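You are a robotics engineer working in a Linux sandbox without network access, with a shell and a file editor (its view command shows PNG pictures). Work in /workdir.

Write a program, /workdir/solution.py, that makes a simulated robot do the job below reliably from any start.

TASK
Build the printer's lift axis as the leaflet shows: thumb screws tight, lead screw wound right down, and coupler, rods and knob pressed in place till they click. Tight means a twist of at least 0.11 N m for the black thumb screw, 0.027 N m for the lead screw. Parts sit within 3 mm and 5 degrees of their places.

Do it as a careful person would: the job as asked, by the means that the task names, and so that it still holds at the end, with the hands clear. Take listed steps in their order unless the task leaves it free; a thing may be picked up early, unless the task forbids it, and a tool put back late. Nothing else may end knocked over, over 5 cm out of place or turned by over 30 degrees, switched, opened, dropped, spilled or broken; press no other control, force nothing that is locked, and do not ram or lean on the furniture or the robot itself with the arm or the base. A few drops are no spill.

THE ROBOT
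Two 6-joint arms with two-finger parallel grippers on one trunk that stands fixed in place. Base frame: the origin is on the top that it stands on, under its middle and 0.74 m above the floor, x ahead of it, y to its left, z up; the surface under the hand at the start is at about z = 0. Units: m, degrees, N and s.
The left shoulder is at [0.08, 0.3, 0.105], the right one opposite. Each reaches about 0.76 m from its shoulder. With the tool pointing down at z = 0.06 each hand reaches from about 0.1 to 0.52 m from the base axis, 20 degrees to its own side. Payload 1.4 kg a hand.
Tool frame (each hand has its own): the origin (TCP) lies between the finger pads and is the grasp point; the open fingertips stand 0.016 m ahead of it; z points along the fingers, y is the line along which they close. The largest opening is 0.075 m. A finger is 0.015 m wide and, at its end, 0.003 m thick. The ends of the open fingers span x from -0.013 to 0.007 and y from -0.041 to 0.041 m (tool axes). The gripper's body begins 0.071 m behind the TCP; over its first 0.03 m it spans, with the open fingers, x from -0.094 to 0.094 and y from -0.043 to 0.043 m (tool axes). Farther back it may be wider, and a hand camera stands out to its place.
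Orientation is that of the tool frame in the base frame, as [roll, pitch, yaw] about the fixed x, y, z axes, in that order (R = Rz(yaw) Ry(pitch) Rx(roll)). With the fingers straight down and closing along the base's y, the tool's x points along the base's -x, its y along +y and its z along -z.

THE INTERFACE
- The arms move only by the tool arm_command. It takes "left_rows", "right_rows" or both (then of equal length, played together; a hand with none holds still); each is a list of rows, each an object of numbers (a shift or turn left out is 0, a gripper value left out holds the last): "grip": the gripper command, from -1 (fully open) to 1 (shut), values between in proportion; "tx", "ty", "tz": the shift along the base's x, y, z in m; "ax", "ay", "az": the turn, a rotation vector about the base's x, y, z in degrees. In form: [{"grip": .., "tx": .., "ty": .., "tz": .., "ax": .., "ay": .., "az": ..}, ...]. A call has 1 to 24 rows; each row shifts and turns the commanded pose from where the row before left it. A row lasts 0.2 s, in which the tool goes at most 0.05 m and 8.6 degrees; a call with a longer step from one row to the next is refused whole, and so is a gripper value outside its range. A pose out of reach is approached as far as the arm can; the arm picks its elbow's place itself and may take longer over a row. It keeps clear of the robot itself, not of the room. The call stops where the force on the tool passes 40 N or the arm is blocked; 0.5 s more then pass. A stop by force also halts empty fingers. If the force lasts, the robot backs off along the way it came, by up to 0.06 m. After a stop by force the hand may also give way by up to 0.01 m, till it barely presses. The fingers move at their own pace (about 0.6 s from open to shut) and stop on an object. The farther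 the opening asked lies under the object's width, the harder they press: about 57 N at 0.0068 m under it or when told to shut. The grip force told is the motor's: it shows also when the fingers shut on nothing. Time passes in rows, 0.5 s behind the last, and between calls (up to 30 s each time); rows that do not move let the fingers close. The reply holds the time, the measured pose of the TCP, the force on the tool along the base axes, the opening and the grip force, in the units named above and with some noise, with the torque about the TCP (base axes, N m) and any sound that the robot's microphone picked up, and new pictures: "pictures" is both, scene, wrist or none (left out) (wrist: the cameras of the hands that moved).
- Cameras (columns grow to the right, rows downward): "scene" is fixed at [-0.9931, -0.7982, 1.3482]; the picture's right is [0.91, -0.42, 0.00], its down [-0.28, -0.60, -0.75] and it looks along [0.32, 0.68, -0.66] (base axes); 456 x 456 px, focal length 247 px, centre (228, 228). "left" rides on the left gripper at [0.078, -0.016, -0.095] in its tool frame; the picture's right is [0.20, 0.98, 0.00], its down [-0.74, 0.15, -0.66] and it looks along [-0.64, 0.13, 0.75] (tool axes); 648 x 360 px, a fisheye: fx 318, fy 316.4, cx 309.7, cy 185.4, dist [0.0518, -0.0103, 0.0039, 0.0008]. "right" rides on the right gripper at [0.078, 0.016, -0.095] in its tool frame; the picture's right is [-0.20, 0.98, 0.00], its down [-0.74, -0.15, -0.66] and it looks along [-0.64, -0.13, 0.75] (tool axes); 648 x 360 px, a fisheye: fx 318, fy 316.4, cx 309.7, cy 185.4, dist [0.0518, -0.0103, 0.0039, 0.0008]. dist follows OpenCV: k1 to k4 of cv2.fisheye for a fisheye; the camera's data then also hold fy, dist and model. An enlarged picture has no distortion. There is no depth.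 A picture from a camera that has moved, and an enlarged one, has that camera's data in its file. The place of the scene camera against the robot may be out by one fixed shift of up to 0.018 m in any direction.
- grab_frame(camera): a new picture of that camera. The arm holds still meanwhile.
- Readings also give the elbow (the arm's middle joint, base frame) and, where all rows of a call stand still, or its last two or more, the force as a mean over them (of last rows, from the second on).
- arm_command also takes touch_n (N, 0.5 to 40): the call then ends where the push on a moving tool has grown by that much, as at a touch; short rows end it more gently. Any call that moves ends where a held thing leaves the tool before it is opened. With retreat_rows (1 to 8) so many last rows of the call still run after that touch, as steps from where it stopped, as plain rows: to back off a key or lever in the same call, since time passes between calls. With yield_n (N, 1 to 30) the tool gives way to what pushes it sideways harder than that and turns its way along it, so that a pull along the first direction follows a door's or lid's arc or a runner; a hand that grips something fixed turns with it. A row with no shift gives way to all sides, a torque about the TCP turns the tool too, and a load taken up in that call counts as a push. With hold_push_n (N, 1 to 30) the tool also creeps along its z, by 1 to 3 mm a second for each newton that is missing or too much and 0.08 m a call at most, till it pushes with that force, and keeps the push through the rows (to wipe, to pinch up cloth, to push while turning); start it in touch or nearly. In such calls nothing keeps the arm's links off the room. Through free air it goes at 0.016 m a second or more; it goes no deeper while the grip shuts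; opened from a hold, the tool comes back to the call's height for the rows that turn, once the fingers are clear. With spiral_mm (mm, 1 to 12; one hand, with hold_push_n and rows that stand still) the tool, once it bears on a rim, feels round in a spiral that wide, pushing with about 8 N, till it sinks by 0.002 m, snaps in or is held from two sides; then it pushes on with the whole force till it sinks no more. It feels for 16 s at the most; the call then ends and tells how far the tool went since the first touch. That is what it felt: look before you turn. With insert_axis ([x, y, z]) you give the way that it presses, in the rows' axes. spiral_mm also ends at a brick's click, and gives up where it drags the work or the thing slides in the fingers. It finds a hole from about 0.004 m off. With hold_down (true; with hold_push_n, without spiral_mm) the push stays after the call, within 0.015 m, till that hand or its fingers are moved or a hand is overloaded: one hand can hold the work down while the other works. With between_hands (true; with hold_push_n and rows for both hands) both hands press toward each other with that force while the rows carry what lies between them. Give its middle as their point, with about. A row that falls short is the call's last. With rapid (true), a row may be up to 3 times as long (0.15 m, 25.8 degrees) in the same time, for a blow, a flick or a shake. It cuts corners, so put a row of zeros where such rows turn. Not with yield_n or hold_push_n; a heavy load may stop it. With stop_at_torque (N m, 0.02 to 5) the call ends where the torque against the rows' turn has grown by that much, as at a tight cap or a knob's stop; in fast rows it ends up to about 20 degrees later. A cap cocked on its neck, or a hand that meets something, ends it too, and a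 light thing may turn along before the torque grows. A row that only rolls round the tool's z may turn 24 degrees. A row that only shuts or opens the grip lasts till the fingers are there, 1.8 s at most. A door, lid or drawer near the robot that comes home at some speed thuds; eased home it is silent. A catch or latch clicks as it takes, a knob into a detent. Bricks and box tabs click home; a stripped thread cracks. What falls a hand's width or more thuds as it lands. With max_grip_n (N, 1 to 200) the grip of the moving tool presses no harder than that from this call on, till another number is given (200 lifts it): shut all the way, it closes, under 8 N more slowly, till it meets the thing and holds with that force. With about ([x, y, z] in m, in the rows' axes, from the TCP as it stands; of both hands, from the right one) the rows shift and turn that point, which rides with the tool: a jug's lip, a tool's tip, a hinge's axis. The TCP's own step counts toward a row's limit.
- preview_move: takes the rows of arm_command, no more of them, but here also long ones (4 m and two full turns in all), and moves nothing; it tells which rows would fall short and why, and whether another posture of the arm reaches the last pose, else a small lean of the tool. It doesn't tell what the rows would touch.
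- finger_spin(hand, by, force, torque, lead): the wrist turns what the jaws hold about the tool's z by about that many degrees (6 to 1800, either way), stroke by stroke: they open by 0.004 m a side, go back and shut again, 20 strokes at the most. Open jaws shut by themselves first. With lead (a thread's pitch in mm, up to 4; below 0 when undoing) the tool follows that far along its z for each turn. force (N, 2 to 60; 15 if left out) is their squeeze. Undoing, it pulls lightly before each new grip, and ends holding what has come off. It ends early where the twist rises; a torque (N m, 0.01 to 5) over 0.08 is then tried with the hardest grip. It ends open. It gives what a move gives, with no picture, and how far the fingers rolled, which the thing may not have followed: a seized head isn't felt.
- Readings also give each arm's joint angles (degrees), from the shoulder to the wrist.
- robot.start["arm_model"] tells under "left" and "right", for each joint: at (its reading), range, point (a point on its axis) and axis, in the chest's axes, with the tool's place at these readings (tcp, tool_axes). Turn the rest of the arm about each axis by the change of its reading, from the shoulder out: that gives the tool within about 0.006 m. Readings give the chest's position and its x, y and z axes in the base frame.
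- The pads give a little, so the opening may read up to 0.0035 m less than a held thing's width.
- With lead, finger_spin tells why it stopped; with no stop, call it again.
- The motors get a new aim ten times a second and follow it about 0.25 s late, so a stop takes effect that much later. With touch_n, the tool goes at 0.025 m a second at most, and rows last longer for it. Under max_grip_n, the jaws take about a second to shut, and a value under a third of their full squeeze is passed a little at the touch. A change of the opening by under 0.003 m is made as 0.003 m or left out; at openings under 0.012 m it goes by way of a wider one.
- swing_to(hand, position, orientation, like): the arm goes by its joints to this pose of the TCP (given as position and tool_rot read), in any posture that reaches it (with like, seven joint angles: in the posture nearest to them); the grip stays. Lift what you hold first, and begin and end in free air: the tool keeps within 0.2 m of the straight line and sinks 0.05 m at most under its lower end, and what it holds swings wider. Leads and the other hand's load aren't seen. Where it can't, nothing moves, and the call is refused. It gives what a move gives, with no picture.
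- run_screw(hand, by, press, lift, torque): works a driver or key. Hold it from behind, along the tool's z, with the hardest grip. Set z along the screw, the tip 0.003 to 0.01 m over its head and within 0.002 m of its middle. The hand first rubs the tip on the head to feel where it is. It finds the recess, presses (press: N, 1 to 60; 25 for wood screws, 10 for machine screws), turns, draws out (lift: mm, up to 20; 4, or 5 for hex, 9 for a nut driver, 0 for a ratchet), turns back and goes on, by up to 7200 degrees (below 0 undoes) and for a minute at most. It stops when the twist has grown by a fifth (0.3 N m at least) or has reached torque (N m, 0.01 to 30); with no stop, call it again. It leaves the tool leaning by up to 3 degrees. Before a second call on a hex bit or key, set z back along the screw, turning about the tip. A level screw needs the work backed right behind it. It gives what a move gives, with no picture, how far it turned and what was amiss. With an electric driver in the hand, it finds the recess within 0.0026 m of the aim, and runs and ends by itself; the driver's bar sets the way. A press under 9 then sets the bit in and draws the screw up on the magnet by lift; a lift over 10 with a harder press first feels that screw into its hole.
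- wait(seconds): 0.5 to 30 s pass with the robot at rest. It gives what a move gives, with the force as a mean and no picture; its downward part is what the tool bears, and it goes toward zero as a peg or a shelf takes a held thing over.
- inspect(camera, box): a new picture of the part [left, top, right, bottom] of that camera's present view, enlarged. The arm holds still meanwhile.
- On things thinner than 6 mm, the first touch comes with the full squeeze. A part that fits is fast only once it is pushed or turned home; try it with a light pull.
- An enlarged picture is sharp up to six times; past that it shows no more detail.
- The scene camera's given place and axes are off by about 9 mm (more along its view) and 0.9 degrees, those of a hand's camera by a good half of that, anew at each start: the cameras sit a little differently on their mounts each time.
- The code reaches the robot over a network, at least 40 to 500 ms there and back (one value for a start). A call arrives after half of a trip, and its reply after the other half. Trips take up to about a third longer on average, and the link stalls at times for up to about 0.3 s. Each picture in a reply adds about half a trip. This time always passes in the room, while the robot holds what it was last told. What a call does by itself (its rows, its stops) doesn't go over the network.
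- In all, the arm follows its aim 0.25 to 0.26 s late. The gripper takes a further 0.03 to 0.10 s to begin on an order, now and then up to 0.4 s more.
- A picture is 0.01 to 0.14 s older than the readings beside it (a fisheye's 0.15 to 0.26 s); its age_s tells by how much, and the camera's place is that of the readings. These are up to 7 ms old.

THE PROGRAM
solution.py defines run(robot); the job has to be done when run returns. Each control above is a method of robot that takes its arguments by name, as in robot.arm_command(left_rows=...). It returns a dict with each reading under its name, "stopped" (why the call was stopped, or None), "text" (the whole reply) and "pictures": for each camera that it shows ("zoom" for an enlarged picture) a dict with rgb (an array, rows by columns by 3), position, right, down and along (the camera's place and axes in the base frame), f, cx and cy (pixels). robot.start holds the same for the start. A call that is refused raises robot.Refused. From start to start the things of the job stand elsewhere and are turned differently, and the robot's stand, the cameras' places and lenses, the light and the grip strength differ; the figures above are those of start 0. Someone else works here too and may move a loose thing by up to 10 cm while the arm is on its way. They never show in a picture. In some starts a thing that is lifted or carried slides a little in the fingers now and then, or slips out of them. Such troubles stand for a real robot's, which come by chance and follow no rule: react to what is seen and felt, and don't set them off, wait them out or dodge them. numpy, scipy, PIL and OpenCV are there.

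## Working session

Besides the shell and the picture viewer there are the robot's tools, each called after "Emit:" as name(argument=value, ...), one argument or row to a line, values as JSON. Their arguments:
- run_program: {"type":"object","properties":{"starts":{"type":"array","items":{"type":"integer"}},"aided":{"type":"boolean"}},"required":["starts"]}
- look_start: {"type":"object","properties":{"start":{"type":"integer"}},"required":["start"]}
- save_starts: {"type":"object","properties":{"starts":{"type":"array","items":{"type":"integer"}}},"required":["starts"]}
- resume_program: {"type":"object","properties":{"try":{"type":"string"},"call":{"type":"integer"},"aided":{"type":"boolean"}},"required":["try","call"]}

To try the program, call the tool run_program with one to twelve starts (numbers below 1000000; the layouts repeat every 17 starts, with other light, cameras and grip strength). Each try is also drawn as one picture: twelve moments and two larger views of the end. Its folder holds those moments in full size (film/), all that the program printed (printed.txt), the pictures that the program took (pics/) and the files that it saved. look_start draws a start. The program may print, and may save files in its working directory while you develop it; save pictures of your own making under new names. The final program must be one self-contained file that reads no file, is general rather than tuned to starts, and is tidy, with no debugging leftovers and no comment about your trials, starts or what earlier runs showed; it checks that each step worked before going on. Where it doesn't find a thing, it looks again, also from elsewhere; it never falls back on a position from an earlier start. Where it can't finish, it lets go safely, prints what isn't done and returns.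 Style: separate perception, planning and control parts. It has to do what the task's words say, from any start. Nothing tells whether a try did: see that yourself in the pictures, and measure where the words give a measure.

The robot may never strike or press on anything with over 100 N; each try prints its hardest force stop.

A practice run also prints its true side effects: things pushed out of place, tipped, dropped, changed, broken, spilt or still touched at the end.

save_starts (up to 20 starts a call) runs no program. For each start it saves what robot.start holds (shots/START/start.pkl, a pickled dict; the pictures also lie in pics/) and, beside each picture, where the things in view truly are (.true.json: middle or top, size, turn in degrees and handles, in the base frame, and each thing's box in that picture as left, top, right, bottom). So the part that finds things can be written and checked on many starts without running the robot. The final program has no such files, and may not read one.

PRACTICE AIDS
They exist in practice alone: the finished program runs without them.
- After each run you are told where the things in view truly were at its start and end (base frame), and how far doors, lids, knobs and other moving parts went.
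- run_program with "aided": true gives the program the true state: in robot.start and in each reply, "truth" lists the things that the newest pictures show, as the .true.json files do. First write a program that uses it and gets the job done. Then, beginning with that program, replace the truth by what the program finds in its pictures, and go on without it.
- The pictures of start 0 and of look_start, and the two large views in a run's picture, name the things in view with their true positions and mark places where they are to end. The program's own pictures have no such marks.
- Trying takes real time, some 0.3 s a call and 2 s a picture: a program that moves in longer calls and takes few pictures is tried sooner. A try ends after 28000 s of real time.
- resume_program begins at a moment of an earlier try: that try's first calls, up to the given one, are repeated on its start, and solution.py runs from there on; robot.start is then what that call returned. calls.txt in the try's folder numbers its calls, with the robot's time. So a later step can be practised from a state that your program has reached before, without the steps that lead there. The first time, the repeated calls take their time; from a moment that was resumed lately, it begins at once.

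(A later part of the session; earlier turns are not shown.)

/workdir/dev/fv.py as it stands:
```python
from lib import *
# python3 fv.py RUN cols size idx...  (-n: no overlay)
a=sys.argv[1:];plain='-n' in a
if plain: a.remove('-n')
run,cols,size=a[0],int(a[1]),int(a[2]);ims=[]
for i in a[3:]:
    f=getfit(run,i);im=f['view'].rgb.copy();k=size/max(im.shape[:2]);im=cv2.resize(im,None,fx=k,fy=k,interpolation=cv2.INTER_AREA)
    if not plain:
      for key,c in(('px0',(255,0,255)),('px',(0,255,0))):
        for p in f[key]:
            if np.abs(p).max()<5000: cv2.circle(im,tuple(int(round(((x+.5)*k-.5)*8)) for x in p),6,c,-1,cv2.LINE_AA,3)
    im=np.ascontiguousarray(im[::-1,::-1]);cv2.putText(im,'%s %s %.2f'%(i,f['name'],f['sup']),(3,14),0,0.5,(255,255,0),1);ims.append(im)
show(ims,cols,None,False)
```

View /workdir/runs/034_start0/film.png

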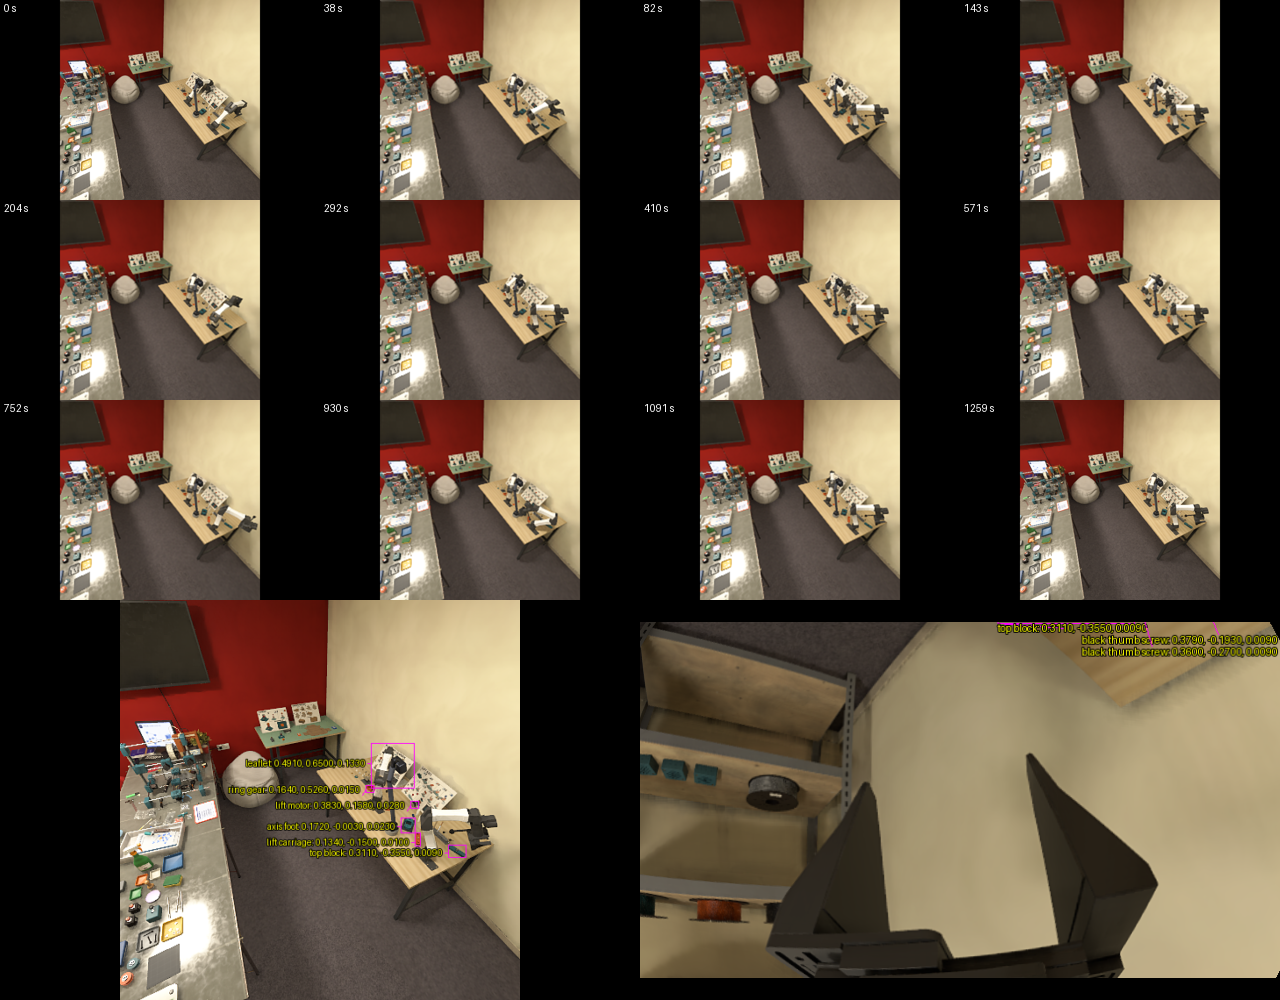

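```bash
cd /workdir; sed -n '226,237p' runs/034_start0/calls.txt | cut -c1-260; tail -8 runs/034_start0/calls.txt | cut -c1-300;  W=260 dev/lg 034_start0 | grep -v "identify\|hunt\|BAD" | head -12; cd dev; python3 fv.py -n 034_start0 4 330 52 56 60 61 66 67 62 64
```

```text
226 383.6 s arm_command
227 384.5 s arm_command
228 386.0 s arm_command
229 387.4 s arm_command
230 389.6 s arm_command
231 391.3 s arm_command
232 394.9 s arm_command
233 396.2 s arm_command
234 397.0 s swing_to
235 398.6 s wait
236 399.7 s arm_command
237 400.5 s swing_to
707 1248.8 s arm_command
708 1248.8 s inspect
709 1249.8 s swing_to
710 1250.6 s swing_to
711 1251.4 s swing_to
712 1252.1 s swing_to
713 1254.3 s arm_command
714 1259.1 s arm_command
[0 0] STEP find the parts cpu 0 rss 109 
[90 147] bore narrow=0.22888105 wide=0.51341903 angle=25.7262
[122 208] orient merits=[[(0.8, 123), (0.75, 159)], [(0.1, 91), (0.0, 157)]]
[180 315] COMPARE foot [-2, 0, 1] 0/0 | carriage [-2, 1, 0] 0/0 | strap [-2, -1, 0] 0/0 | motor [-1, -2, 0] 0/0 | knob [-2, -3, 0] 0/0 | coupler [-4, -1, 0] 89/90 | bushing 1 [-1, 0, 0] 0/0 | bushing 2 [-2, -2, 0] 0/0 | sleeve 1 [-3, 0, 0] 0/0 | sleeve 2 [-1, 
[180 315] STEP turn the foot into reach cpu 34 rss 485 foot [0.156, 0.019] -165 | 
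[180 315] site site=(array([ 0.169, -0.007]), 36) move=1.9665
[189 331] gripped name=foot w=0.0538 miss=[-0.1  0.3  0.2]
[203 347] SETTLE [[4.9, 4.0, -1.7], [3.7, 4.1, -2.8], [3.1, 4.1, -2.6], [3.2, 3.9, -2.4], [2.4, 2.5, -2.4], [2.4, 3.1, -2.7], [2.7, 2.9, -2.8], [2.1, 3.2, -2.6], [3.0, 2.9, -2.7], [2.6, 2.6, -2.6]] dq [-0.02  0.06  0.2  -0.09 -1.05 -0.07] q [-59.  11. 112.  53
[205 350] lowered name=foot height=-0.2906 floor=0.0 F=[ 1.1  1.2 -1.5]
[212 366] STEP fit the motor cpu 38 rss 485 foot [0.172, -0.003] -143 | 
[212 366] move name=motor hand=left cost=0.6029 tilt=0.0 pinch=[0.   0.   0.03] relay=False
[227 384] SETTLE [[-0.8, -1.2, 0.2], [-0.9, 1.1, -0.6], [-0.5, -1.8, -0.6], [-0.4, 1.2, -0.2], [0.4, -2.1, -0.5], [1.0, 0.9, -0.2], [-2.2, -0.1, -0.2], [-0.3, 1.0, 0.1]] dq [ 0.09 -0.01  0.01  0.2  -0.03  0.29] q [-40.   7. 117.  53.  -3.  70.] F [-1.2  0.3 -0
```

View /tmp/a.png

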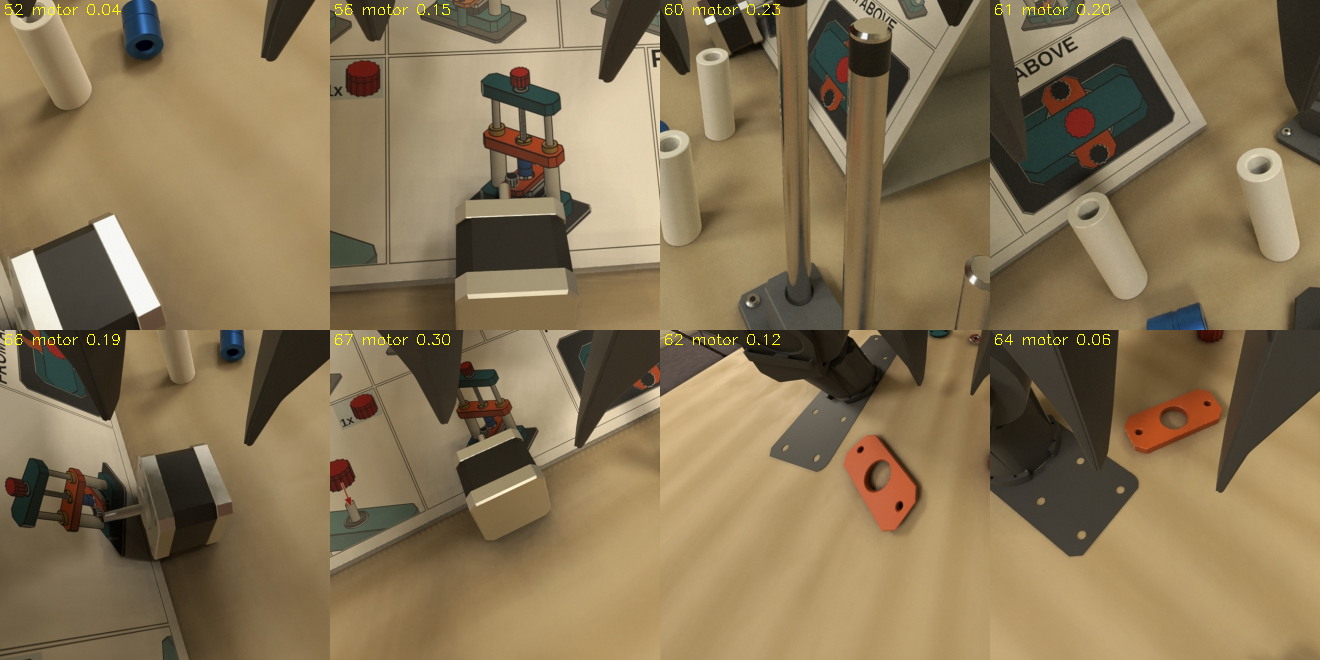

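```bash
cd /workdir; W=200 dev/lg 034_start6 "COMPARE" | grep -v "hunt\|BAD\|SETTLE\|stroke" | head -50
```

```text
[117 194] COMPARE foot [1, 1, 1] 0/0 | carriage [0, 1, 0] 0/0 | top block [2, 2, 0] 0/0 | strap [0, 1, 0] 0/0 | motor [2, 0, 0] 0/0 | knob [1, 0, 0] 0/0 | coupler [1, 0, 0] 88/90 | bushing 1 [2, 1, 0]
[117 194] STEP turn the foot into reach cpu 27 rss 494 foot [0.184, -0.09] -54 | 
[117 194] site site=False move=False
[117 194] STEP fit the motor cpu 27 rss 494 foot [0.184, -0.09] -54 | 
[117 194] move name=motor hand=left cost=0.6615 tilt=0.0 pinch=[0.   0.   0.03] relay=False
[124 205] gripped name=motor w=0.0418 miss=[ 0.3 -0.2  0.3]
[142 228] enter name=motor attempt=0 miss=0.5584 past=4.8407 F=[ 0.5 -0.7 -2.3]
[144 231] lowered name=motor height=0.9214 floor=0.0 F=[ 0.1  0.3 -1.5]
[148 233] check name=motor seen=True off=[-0.4261 -0.0567 -0.1047] angle=0.2098
[148 233] STEP fit the strap cpu 28 rss 494 foot [0.184, -0.09] -54 | motor [0, 0, 0]/0
[148 233] move name=strap hand=left cost=0.9547 tilt=0.0 pinch=[0.     0.     0.0086] relay=False
[158 248] gripped name=strap w=0.0329 miss=[ 0.3  0.1 -0.1]
[174 266] enter name=strap attempt=0 miss=0.2645 past=6.9894 F=[ 0.8 -0.7  0.7]
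[179 271] enter name=strap attempt=0 miss=0.294 past=2.072 F=[-0.5 -0.6  3.9]
[181 274] lowered name=strap height=0.2021 floor=0.0 F=[ 0.6 -0.5  3.2]
[185 277] check name=strap seen=True off=[-0.0106 -0.444   0.2408] angle=0.576
[185 277] STEP fit the screw 1 cpu 30 rss 494 foot [0.184, -0.09] -54 | motor [0, 0, 0]/0 | strap [0, 0, 0]/0
[185 277] move name=screw 1 hand=right cost=7.5322 tilt=90.0 pinch=[0.005 0.    0.027] relay=[0.283, -0.033, 0.002]
[193 295] gripped name=screw 1 w=0.0156 miss=[ 0.3  0.1 -1.1]
[205 315] lowered name=screw 1 height=-0.2152 floor=0.0 F=[ 0.9 -0.6  2.7]
[207 318] move name=screw 1 hand=left cost=4.2858 tilt=32.0 pinch=[0.0011 0.     0.0287] relay=False
[219 334] gripped name=screw 1 w=0.0154 miss=[0.4 0.5 0.3]
[236 354] enter name=screw 1 attempt=0 miss=0.5527 past=0.2946 F=[-0.1  0.   2.3]
[248 363] enter name=screw 1 attempt=1 miss=0.4211 past=4.9328 F=[-0.1  0.   1.1]
[250 366] lowered name=screw 1 height=5.1599 floor=5.3 F=[ 0.  -1.6  2.4]
[254 368] check name=screw 1 seen=True off=[ 0.062  -0.891   5.4343] angle=0.7487
[254 368] STEP fit the screw 2 cpu 42 rss 494 foot [0.184, -0.09] -54 | strap [0, 0, 0]/0 | screw 1 [0, 0, 5]/0
[254 368] move name=screw 2 hand=left cost=4.7828 tilt=50.0 pinch=[0.0015 0.     0.0283] relay=False
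[264 380] gripped name=screw 2 w=0.0187 miss=[1.3 0.2 2.4]
[282 399] enter name=screw 2 attempt=0 miss=0.6145 past=5.5504 F=[ 0.3 -0.2  1.2]
[284 402] lowered name=screw 2 height=3.4046 floor=5.3 F=[ 1.  -0.2  0.6]
[288 404] check name=screw 2 seen=True off=[-0.5269 -0.336   2.6359] angle=0.3557
[288 404] STEP run screw 1 in cpu 43 rss 494 foot [0.184, -0.09] -54 | screw 1 [0, 0, 5]/0 | screw 2 [-50, -36, 5]/0
[388 640]   reply arm_command {'stop_at_torque': 0.15} stopped in row 13 (right hand): the torque grew by the amount asked; the commanded pose is now the measured one []
[394 655] check name=screw 1 seen=True off=[ 0.0961 -0.0694 -0.1069] angle=0.6169
[394 655] STEP tighten screw 2 cpu 45 rss 556 foot [0.184, -0.091] -54 | screw 1 [0, 0, -1]/0 | screw 2 [-50, -36, -1]/0
[446 744] identify name=screw 2 merits=[(0.0, 90, 179), (0.0, 90, 149), (0.0, 90, 117), (0.0, 90, 101)]
[448 748] identify name=screw 2 merits=[(0.49, 75, -145), (0.48, 90, -87), (0.45, 75, -115), (0.43, 90, -119)]
[451 768] identify name=screw 2 merits=[(0.1, 90, 54), (0.07, 75, 88), (0.06, 90, 95), (0.05, 75, 43)]
[454 778] identify name=screw 2 merits=[(0.0, 90, 178), (0.0, 90, 151), (0.0, 90, 119), (0.0, 90, 102)]
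[458 786] identify name=screw 2 merits=[(0.11, 75, -84), (0.1, 90, -79), (0.08, 90, -173), (0.07, 75, -59)]
[460 792] identify name=screw 2 merits=[(0.01, 90, -22), (0.01, 90, -46), (0.01, 75, 91), (0.01, 75, 54)]
[470 808] identify name=screw 2 merits=[(0.0, 90, 149), (0.0, 90, 120), (0.0, 90, 88), (0.0, 90, 64)]
[472 813] identify name=screw 2 merits=[(0.0, 90, 155), (0.0, 90, 131), (0.0, 90, 96), (0.0, 90, 60)]
[474 815] identify name=screw 2 merits=[(0.0, 90, 155), (0.0, 90, 116), (0.0, 90, 83), (0.0, 90, 60)]
[478 822] identify name=screw 2 merits=[(0.14, 75, -17), (0.12, 90, -22), (0.11, 90, 83), (0.11, 90, -147)]
[482 830] identify name=screw 2 merits=[(0.0, 90, 155), (0.0, 90, 132), (0.0, 90, 88), (0.0, 90, 61)]
[485 835] identify name=screw 2 merits=[(0.0, 90, 164), (0.0, 90, 149), (0.0, 90, 125), (0.0, 90, 89)]
[523 902] identify name=screw 2 merits=[(0.0, 90, 172), (0.0, 90, 137), (0.0, 90, 114), (0.0, 90, 91)]
[527 910] identify name=screw 2 merits=[(0.04, 90, 7), (0.0, 90, 178), (0.0, 90, 150), (0.0, 90, 117)]
```

```bash
cd /workdir; W=200 dev/lg 034_start7 "STEP fit the screw 1" | grep -v "hunt\|BAD\|SETTLE\|stroke" | head -40; grep stroke runs/034_start6/log.txt | cut -c1-140 | head -14
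```

```text
[178 297] STEP fit the screw 1 cpu 31 rss 479 foot [0.175, -0.089] -66 | motor [0, 0, 0]/0 | strap [0, 0, 0]/0
[178 297] move name=screw 1 hand=right cost=9.4336 tilt=90.0 pinch=[-0.002  -0.0003  0.016 ] relay=[0.404, 0.019, 0.008]
[186 318] gripped name=screw 1 w=0.0309 miss=[-0.4  1.1 -0.5]
[197 338] lowered name=screw 1 height=-0.4736 floor=0.0 F=[-0.6  0.1  1.7]
[199 341] move name=screw 1 hand=right cost=6.049 tilt=44.0 pinch=[0.0024 0.     0.0295] relay=False
[208 354] gripped name=screw 1 w=0.0155 miss=[ 0.1 -0.7  0.6]
[224 372] enter name=screw 1 attempt=0 miss=0.2696 past=5.614 F=[0.6 0.1 0.6]
[226 375] lowered name=screw 1 height=5.6899 floor=5.3 F=[ 4.1 -6.4  6.2]
[230 378] check name=screw 1 seen=True off=[0.049  0.3981 5.773 ] angle=0.1941
[230 378] STEP fit the screw 2 cpu 40 rss 479 foot [0.175, -0.089] -66 | strap [0, 0, 0]/0 | screw 1 [-1, 0, 5]/0
[230 378] move name=screw 2 hand=left cost=4.5752 tilt=38.0 pinch=[0.0012 0.     0.0286] relay=False
[238 390] gripped name=screw 2 w=0.0187 miss=[ 0.3 -0.4 -0.8]
[255 412] enter name=screw 2 attempt=0 miss=0.4493 past=4.0872 F=[-0.7 -0.5  0.5]
[257 416] lowered name=screw 2 height=5.3569 floor=5.3 F=[ 0.  -0.5 -0.1]
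[261 419] check name=screw 2 seen=True off=[0.638  0.021  4.5758] angle=0.573
[261 419] STEP run screw 1 in cpu 42 rss 479 foot [0.175, -0.089] -66 | screw 1 [-1, 0, 5]/0 | screw 2 [-57, -26, 5]/0
[609 952]   reply arm_command {'stop_at_torque': 0.15} stopped in row 6 (right hand): the torque grew by the amount asked; the commanded pose is now the measured one []
[615 961] check name=screw 1 seen=True off=[ 0.1654  0.2117 -0.8005] angle=0.4757
[615 961] STEP tighten screw 2 cpu 55 rss 479 foot [0.173, -0.089] -66 | screw 1 [0, 0, -1]/0 | screw 2 [-56, -26, -1]/0
[623 965] MISHAP Missing the screw 2 is not where it was ['tighten', '__enter__', 'look']
[645 1000] identify name=screw 2 merits=[(0.14, 75, -84), (0.11, 75, 170), (0.09, 180, 180), (0.07, 75, -165)]
[647 1006] identify name=screw 2 merits=[(0.2, 75, -97), (0.2, 75, -97), (0.18, 75, 132), (0.17, 75, 126)]
[649 1008] identify name=screw 2 merits=[(0.76, 75, -173), (0.72, 75, -170), (0.7, 75, 76), (0.69, 90, 80)]
[649 1008] MISHAP Missing the screw 2 is not where it was ['tighten', 'fit', 'fetch']
[653 1012] MISHAP Missing the screw 2 is not where it was ['tighten', 'fit', 'fetch']
[657 1016] MISHAP Missing the screw 2 is not where it was ['tighten', 'fit', 'fetch']
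[661 1020] MISHAP Missing the screw 2 is not where it was ['tighten', 'fit', 'fetch']
[665 1024] MISHAP Missing the screw 2 is not where it was ['tighten', 'fit', 'fetch']
[669 1027] MISHAP Missing the screw 2 is not where it was ['tighten', 'fit', 'fetch']
[673 1030] MISHAP Missing the screw 2 is not where it was ['tighten', 'fit', 'fetch']
[679 1039] END foot [0.173, -0.089] -66 | strap [0, -1, 1]/3 | screw 1 [0, 0, -1]/0
[304 437] stroke name=screw 1 height=4.7286 turned=239.9622 twist=0.05 F=[ 1.  -0.5  1.3] miss=[-0.3  0.3 -0.5]
[312 458] stroke name=screw 1 height=4.1966 turned=239.4092 twist=0.03 F=[0.9 0.4 2. ] miss=[-0.1  0.3  0.1]
[324 482] stroke name=screw 1 height=4.1433 turned=239.6703 twist=0.01 F=[ 1.2 -0.4 -0.2] miss=[-1.7  1.2 -1.6]
[332 504] stroke name=screw 1 height=3.6118 turned=239.2179 twist=0.02 F=[ 0.5 -0.1  2.2] miss=[-1.6  1.3  0.8]
[340 528] stroke name=screw 1 height=3.0805 turned=239.1133 twist=0.03 F=[ 1.2 -0.5  2.3] miss=[-1.5  1.1  1.2]
[352 553] stroke name=screw 1 height=2.479 turned=239.7099 twist=0.05 F=[ 1.5 -0.1  2.7] miss=[-1.5  0.8  0. ]
[360 575] stroke name=screw 1 height=1.9478 turned=239.0427 twist=0.08 F=[0.9 0.8 0.1] miss=[-1.9  1.5 -1.2]
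[368 598] stroke name=screw 1 height=1.416 turned=239.3449 twist=0.02 F=[0.5 1.  0.9] miss=[-1.8  1.6 -0.6]
[379 619] stroke name=screw 1 height=1.0291 turned=239.1303 twist=0.02 F=[-0.6 -0.9  0.7] miss=[-1.4  1.2  0. ]
[388 646] stroke name=screw 1 height=0.5134 turned=232.1083 twist=0.04 F=[0.1 0.4 0.6] miss=[-2.2  1.8  0.3]
[410 681] stroke name=screw 2 height=2.4728 turned=228.7404 twist=0.04 F=[-0.6  0.   2.6] miss=[-2.6  9.1  0.9]
[419 697] MISHAP Missing the screw 2 is not where it was ['tighten', 'till_stopped', 'stroke']
```

```bash
cd /workdir; wc -l dev/src/*; cat dev/src/a_geometry.py dev/src/b_shapes.py dev/src/b_tparts.py
```

```text
   137 dev/src/a_geometry.py
   118 dev/src/b_shapes.py
   129 dev/src/b_tparts.py
   171 dev/src/c_robot.py
   264 dev/src/d_edges.py
   168 dev/src/e_belief.py
   287 dev/src/f_eyes.py
   137 dev/src/f_map.py
   186 dev/src/g_plan.py
   326 dev/src/g_tgrasp.py
   197 dev/src/h_control.py
   433 dev/src/i_skills.py
   238 dev/src/j_find.py
   203 dev/src/j_job.py
  2994 total
"""Builds the printer's lift axis with two arms, guided by the wrist cameras.

Parts of the program: geometry, models of the parts and the robot, perception,
planning, control, and the steps of the leaflet. Lengths are in m, angles in degrees.
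"""
import copy
import itertools

import cv2
import numpy as np
from scipy.ndimage import distance_transform_edt, map_coordinates
from scipy.sparse.csgraph import dijkstra
from scipy.spatial import ConvexHull
from scipy.spatial.distance import cdist
from scipy.spatial.transform import Rotation

# ======================================================================================
# Geometry
# ======================================================================================

MM = 0.001
X, Y, Z = np.eye(3)


def unit(v):
    v = np.asarray(v, float)
    return v / np.maximum(np.linalg.norm(v, axis=-1, keepdims=True), 1e-12)


def norm(v):
    return float(np.linalg.norm(v))


def wrap(angle, period=360.0):
    return (angle + period / 2) % period - period / 2


def heading(v):
    return float(np.degrees(np.arctan2(v[1], v[0])))


def angle_between(a, b):
    return float(np.degrees(np.arccos(np.clip(unit(a) @ unit(b), -1, 1))))


def frame(rotation=None, origin=None):
    T = np.eye(4)
    if rotation is not None:
        T[:3, :3] = rotation
    if origin is not None:
        T[:3, 3] = origin
    return T


def shift(x=0.0, y=0.0, z=0.0):
    return frame(origin=(x, y, z))


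def turn(axis, angle):
    return frame(cv2.Rodrigues(unit(axis) * np.radians(angle))[0])


def inverse(T):
    return frame(T[:3, :3].T, -T[:3, :3].T @ T[:3, 3])


def apply(T, points):
    return np.asarray(points, float) @ T[:3, :3].T + T[:3, 3]


def from_twist(d):
    """A frame from a shift and a rotation vector in radians."""
    return frame(cv2.Rodrigues(np.asarray(d[3:6], float))[0], d[:3])


def to_twist(T):
    R = T[:3, :3]
    w = np.array([R[2, 1] - R[1, 2], R[0, 2] - R[2, 0], R[1, 0] - R[0, 1]]) / 2
    cos = (R[0, 0] + R[1, 1] + R[2, 2] - 1) / 2
    if cos < -0.9:
        w = Rotation.from_matrix(R).as_rotvec()
    else:
        sin = np.sqrt(w @ w)
        w = w * (np.arctan2(sin, cos) / sin if sin > 1e-9 else 1.0)
    return np.concatenate([T[:3, 3], w])


def skew(v):
    return np.array([[0, -v[2], v[1]], [v[2], 0, -v[0]], [-v[1], v[0], 0.0]])


def adjoint(T):
    """Carries a twist from the axes of T into those of its parent."""
    A = np.zeros((6, 6))
    A[:3, :3] = A[3:, 3:] = T[:3, :3]
    A[:3, 3:] = skew(T[:3, 3]) @ T[:3, :3]
    return A


def spread(shifts, turns, about=(0, 0, 0)):
    """Covariance of a twist from its standard deviations in mm and in degrees about a point."""
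    root = adjoint(shift(*about)) * np.r_[np.broadcast_to(shifts, 3) * MM, np.radians(np.broadcast_to(turns, 3))]
    return root @ root.T


def carried(T, covariance):
    """The covariance of a twist of T, in the axes of its parent."""
    return adjoint(T) @ covariance @ adjoint(T).T


def on_table(x, y, yaw=0.0, z=0.0):
    return shift(x, y, z) @ turn(Z, yaw)


def yaw_of(T):
    return heading(T[:3, 0])


def lean_of(T):
    return angle_between(T[:3, 2], Z)


def moved(T, offset):
    """The frame T shifted along its parent's axes."""
    return frame(origin=offset) @ T


def between(A, B, share):
    """The frame that lies so far along the straight way from A to B."""
    return A @ from_twist(to_twist(inverse(A) @ B) * share)


def upright(T):
    """The frame T swung about its origin till its z points straight up."""
    axis = np.cross(T[:3, 2], Z)
    swing = turn(axis, lean_of(T)) if norm(axis) > 1e-9 else np.eye(4)
    return frame(swing[:3, :3] @ T[:3, :3], T[:3, 3])


# ======================================================================================
# Models of the parts
# ======================================================================================

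class Solid:
    """A convex upright prism or cylinder; its sizes are given in mm."""

    def __init__(self, outline, z0, z1, colour, holes=(), under=(), bevel=0.4):
        self.circle = np.array(outline, float) * MM if np.ndim(outline) == 1 else None
        self.outline = self.polygon(outline)
        self.holes = [(self.polygon(h), np.ndim(h) == 1, on_top) for on_top, these in ((True, holes), (False, under))
                      for h in these]
        self.z0, self.z1, self.bevel = z0 * MM, z1 * MM, bevel * MM
        self.colour = colour
        sides = np.roll(self.outline, -1, 0) - self.outline
        self.outward = unit(np.c_[sides[:, 1], -sides[:, 0], np.zeros(len(sides))])
        self.normals = np.vstack([self.outward, Z, -Z])
        self.offsets = np.r_[(self.outward[:, :2] * self.outline).sum(1), self.z1, -self.z0]

    @staticmethod
    def polygon(outline):
        if np.ndim(outline) == 2:
            return np.array(outline, float) * MM
        a = np.linspace(0, 2 * np.pi, 28, endpoint=False)
        return (np.array(outline[:2]) + outline[2] * np.c_[np.cos(a), np.sin(a)]) * MM

    def cast(self, eye, rays):
        """Distance along each ray to the solid (inf for a miss) and the face that is hit."""
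        return cast_convex(self.normals, self.offsets, eye, rays)

    def in_hole(self, points, faces):
        inside = np.zeros(len(points), bool)
        for hole, _, on_top in self.holes:
            sides = np.roll(hole, -1, 0) - hole
            d = points[:, None, :2] - hole
            inside |= (sides[:, 0] * d[..., 1] - sides[:, 1] * d[..., 0] > 0).all(1) & (
                faces == len(self.normals) - 1 - on_top)
        return inside

    def edges(self, eye, spacing):
        """Points and tangents on the edges that face the eye; at a slant the far end of steel is lost in what it mirrors."""
        found = []
        top, bottom, cut = eye[2] > self.z1, eye[2] < self.z0, self.bevel / 2
        for z, seen in ((self.z1 - cut, top), (self.z0 + cut, bottom)):
            if self.circle is not None:
                p, t = along_circle(self.circle[:2], self.circle[2] - cut, z, spacing)
            else:
                p, t = along_polygon(self.outline, z, spacing)
                p -= cut * np.cross(t, Z)
            keep = seen | ((np.cross(t, Z) * (eye - p)).sum(1) > 0)
            if self.colour == 'steel' and not seen:
                keep &= np.abs(unit(eye - p)[:, 2]) < 0.75
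            found.append((p[keep], t[keep]))
        if self.circle is not None:
            to_eye = eye[:2] - self.circle[:2]
            half = np.arccos(min(1.0, self.circle[2] / max(norm(to_eye), 1e-6)))
            a = np.arctan2(to_eye[1], to_eye[0]) + np.array([-half, half])
            corners = self.circle[:2] + self.circle[2] * np.c_[np.cos(a), np.sin(a)]
        else:
            facing = self.outward @ eye > self.offsets[:-2]
            corners = self.outline[facing != np.roll(facing, 1)]
        found += [along_line(np.r_[c, self.z0], np.r_[c, self.z1], spacing) for c in corners]
        for hole, is_round, on_top in self.holes:
            if top if on_top else bottom:
                z, centre = self.z1 - cut if on_top else self.z0 + cut, hole.mean(0)
                found.append(along_circle(centre, norm(hole[0] - centre), z, spacing) if is_round
                             else along_polygon(hole, z, spacing))
        return np.vstack([f[0] for f in found]), np.vstack([f[1] for f in found])


class Hull:
    """A convex body, given by its corners, that hides things from the camera."""

    def __init__(self, corners, colour):
        planes = np.unique(ConvexHull(corners).equations.round(7), axis=0)
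        self.normals, self.offsets = planes[:, :3], -planes[:, 3]
        self.colour, self.holes = colour, ()

    def cast(self, eye, rays):
        return cast_convex(self.normals, self.offsets, eye, rays)


def cast_convex(normals, offsets, eye, rays):
    slope = rays @ normals.T
    t = (offsets - normals @ eye) / np.where(np.abs(slope) < 1e-9, 1e-9, slope)
    entering = np.where(slope < 0, t, -np.inf)
    enter, leave = entering.max(1), np.where(slope >= 0, t, np.inf).min(1)
    return np.where((enter < leave) & (enter > 0), enter, np.inf), entering.argmax(1)


def along_line(a, b, spacing):
    n = max(1, int(round(norm(b - a) / spacing)))
    return a + np.outer((np.arange(n) + 0.5) / n, b - a), np.tile(unit(b - a), (n, 1))


def along_polygon(corners, z, spacing):
    lines = [along_line(np.r_[a, z], np.r_[b, z], spacing)
             for a, b in zip(corners, np.roll(corners, -1, 0))]
    return np.vstack([line[0] for line in lines]), np.vstack([line[1] for line in lines])


def along_circle(centre, radius, z, spacing):
    n = max(16, int(2 * np.pi * radius / spacing))
    a = (np.arange(n) + 0.5) * 2 * np.pi / n
    points = np.c_[centre[0] + radius * np.cos(a), centre[1] + radius * np.sin(a), np.full(n, z)]
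    return points, np.c_[-np.sin(a), np.cos(a), np.zeros(n)]


def octagon(length, width, corner):
    a, b, c = length / 2, width / 2, corner
    return [(a, c - b), (a, b - c), (a - c, b), (c - a, b),
            (-a, b - c), (-a, c - b), (c - a, -b), (a - c, -b)]


def disc(diameter, x=0.0, y=0.0):
    return (x, y, diameter / 2)


def bar(colour, z0, z1, holes=()):
    return Solid(octagon(116, 34, 8), z0, z1, colour, holes=holes, bevel=0.7)


POST_Y, ROD_X = 31.0, 42.0
RIPPLE, THREAD_END = 2 * MM, 94.5 * MM
SHAPES = {
    'foot': [Solid(octagon(150, 86, 6), 2, 8, 'dark', bevel=0.7),
             Solid(octagon(116, 54.2, 8), 8, 28, 'teal', bevel=0.7,
                   holes=[octagon(42.7, 42.7, 3.5), disc(10.1, ROD_X), disc(10.1, -ROD_X)]),
             *(Solid(disc(14, 0, y), 8, 45.4, 'teal', holes=[disc(5.6, 0, y)], bevel=0.7) for y in (POST_Y, -POST_Y))],
    'motor': [Solid(octagon(42, 42, 4), 0, 8.5, 'alloy'), Solid(octagon(41.8, 41.8, 6), 8.5, 29.6, 'dark'),
              Solid(octagon(42, 42, 4), 29.6, 38, 'alloy',
                    holes=[disc(3, x, y) for x in (-15.5, 15.5) for y in (-15.5, 15.5)]),
              Solid(disc(22.3), 38, 40, 'alloy'), Solid(disc(5), 40, 60, 'steel')],
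    'strap': [Solid(octagon(78, 34, 7), 0, 8.2, 'orange', bevel=0.7,
                    holes=[disc(22.4), disc(5.2, POST_Y), disc(5.2, -POST_Y)])],
    'screw': [Solid(disc(4.8), 0, 16, 'steel'), Solid(disc(9.8), 16, 21, 'dark'), Solid(disc(16.4), 21, 32, 'dark')],
    'coupler': [Solid(disc(19), 0, 25, 'blue', bevel=0.8, holes=[disc(8.8)], under=[disc(5.6)])],
    'rod': [Solid(disc(10), 0, 159, 'steel', bevel=0.1), Solid(disc(10.05), 159, 167.8, 'dark', bevel=0.1),
            Solid(disc(9.95), 167.8, 168.8, 'steel', bevel=0.1), Solid(disc(7.6), 168.8, 170, 'steel', bevel=0.1)],
    'sleeve': [Solid(disc(20), 0, 60, 'white', holes=[disc(11.8)], under=[disc(11.8)])],
    'carriage': [bar('orange', 0, 16, [disc(14.9, ROD_X), disc(14.9, -ROD_X)]),
                 Solid(disc(21.5), 16, 20.2, 'gold', holes=[disc(10.3)])],
    'bushing': [Solid(disc(14.8), 0, 15, 'gold'), Solid(disc(21), 15, 24, 'gold', holes=[disc(11.7)])],
    'lead screw': [Solid(disc(8), 0, 135, 'steel')],
    'top block': [bar('teal', 0, 18), Solid(disc(22), 18, 19, 'steel', holes=[disc(8.5)])],
    'knob': [Solid(disc(25.2), 0, 17, 'red', under=[disc(9)])],
    'stand': [Solid(octagon(220, 42, 4), 0, 4.5, 'slate'),
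              Solid(octagon(196, 25, 4), 4.5, 25.5, 'slate',
                    holes=[disc(11.5, 84), disc(11.5, 42), disc(9.3), disc(5.4, -42), disc(5.4, -84)])],
}


def kind_of(name):
    return name.rstrip(' 12')


def shape_of(name):
    return SHAPES[kind_of(name)]


def bounds(solids):
    """Lowest and highest corner of the box round the solids."""
    corners = np.vstack([np.c_[s.outline, np.full(len(s.outline), z)] for s in solids for z in (s.z0, s.z1)])
    return corners.min(0), corners.max(0)


def middle_of(name):
    return sum(bounds(shape_of(name))) / 2


def corners_of(solids):
    return np.array(list(itertools.product(*np.array(bounds(solids)).T)))


def part_balls(name):
    """Balls (x, y, z, radius) that fill a part."""
    balls = []
    for solid in shape_of(name):
        low, high = bounds([solid])
        radius = float(np.clip((high - low).min() / 2, 0.004, 0.011))
        spans = [np.linspace(a + radius, b - radius, 1 + int((b - a) / radius / 2)) if b - a > 2.4 * radius
                 else [(a + b) / 2] for a, b in zip(low, high)]
        balls += [(*centre, radius) for centre in itertools.product(*spans)]
    return np.array(balls)


SYMMETRY = {'foot': 2, 'motor': 4, 'strap': 2, 'carriage': 2, 'top block': 2, 'stand': 2}


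def symmetry_of(name):
    """How many turns about its upright axis leave a part the same; 0 for a round one."""
    return SYMMETRY.get(kind_of(name), 0)


def roughness_of(name):
    """How far a part's outline strays from its model; knurled ones stray more."""
    return (0.4 if kind_of(name) in ('screw', 'knob') else 0.2) * MM


def top_of(name):
    return bounds(shape_of(name))[1] * Z


def is_long(name):
    return top_of(name)[2] > 0.1


def end_for_end(name):
    return shift(*top_of(name)) @ turn(Y, 180)


def main_solid(name):
    return max(shape_of(name), key=lambda solid: np.prod(np.subtract(*bounds([solid])[::-1])))


def heart_of(name):
    return sum(bounds([main_solid(name)])) / 2


def reach_of(name):
    return float(np.linalg.norm(corners_of(shape_of(name)) - heart_of(name), axis=1).max())


def is_lying(pose):
    return 30 < lean_of(pose) < 150


def yaws_of(name, rest, step_):
    """Turns about the vertical, so many degrees apart, that tell a part's poses in one way of resting apart."""
    if symmetry_of(name) or is_lying(rest):
        return np.arange(0, 360 / (symmetry_of(name) or 1), step_)
    return np.zeros(1)


def resting_poses(name):
    """The ways a part can rest on the table, as frames from the spot under its heart; upright first."""
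    if symmetry_of(name):
        return [np.eye(4)]
    profile = np.array([(side * s.circle[2], z) for s in shape_of(name) for side in (-1, 1) for z in (s.z0, s.z1)])
    hull, poses = ConvexHull(profile), []
    for (out, up, offset), (a, b) in zip(hull.equations, hull.simplices):
        if out > -1e-6 and norm(profile[a] - profile[b]) > max(0.008, 0.3 * -offset, 0.1 * np.ptp(profile[:, 1])):
            T = shift(z=-offset) @ turn(Y, np.degrees(np.arctan2(out, -up)))
            poses.append(moved(T, -apply(T, heart_of(name)) * [1, 1, 0]))
    return [T for T in sorted(poses, key=lean_of) if lean_of(T) < 150 or kind_of(name) != 'sleeve']
```

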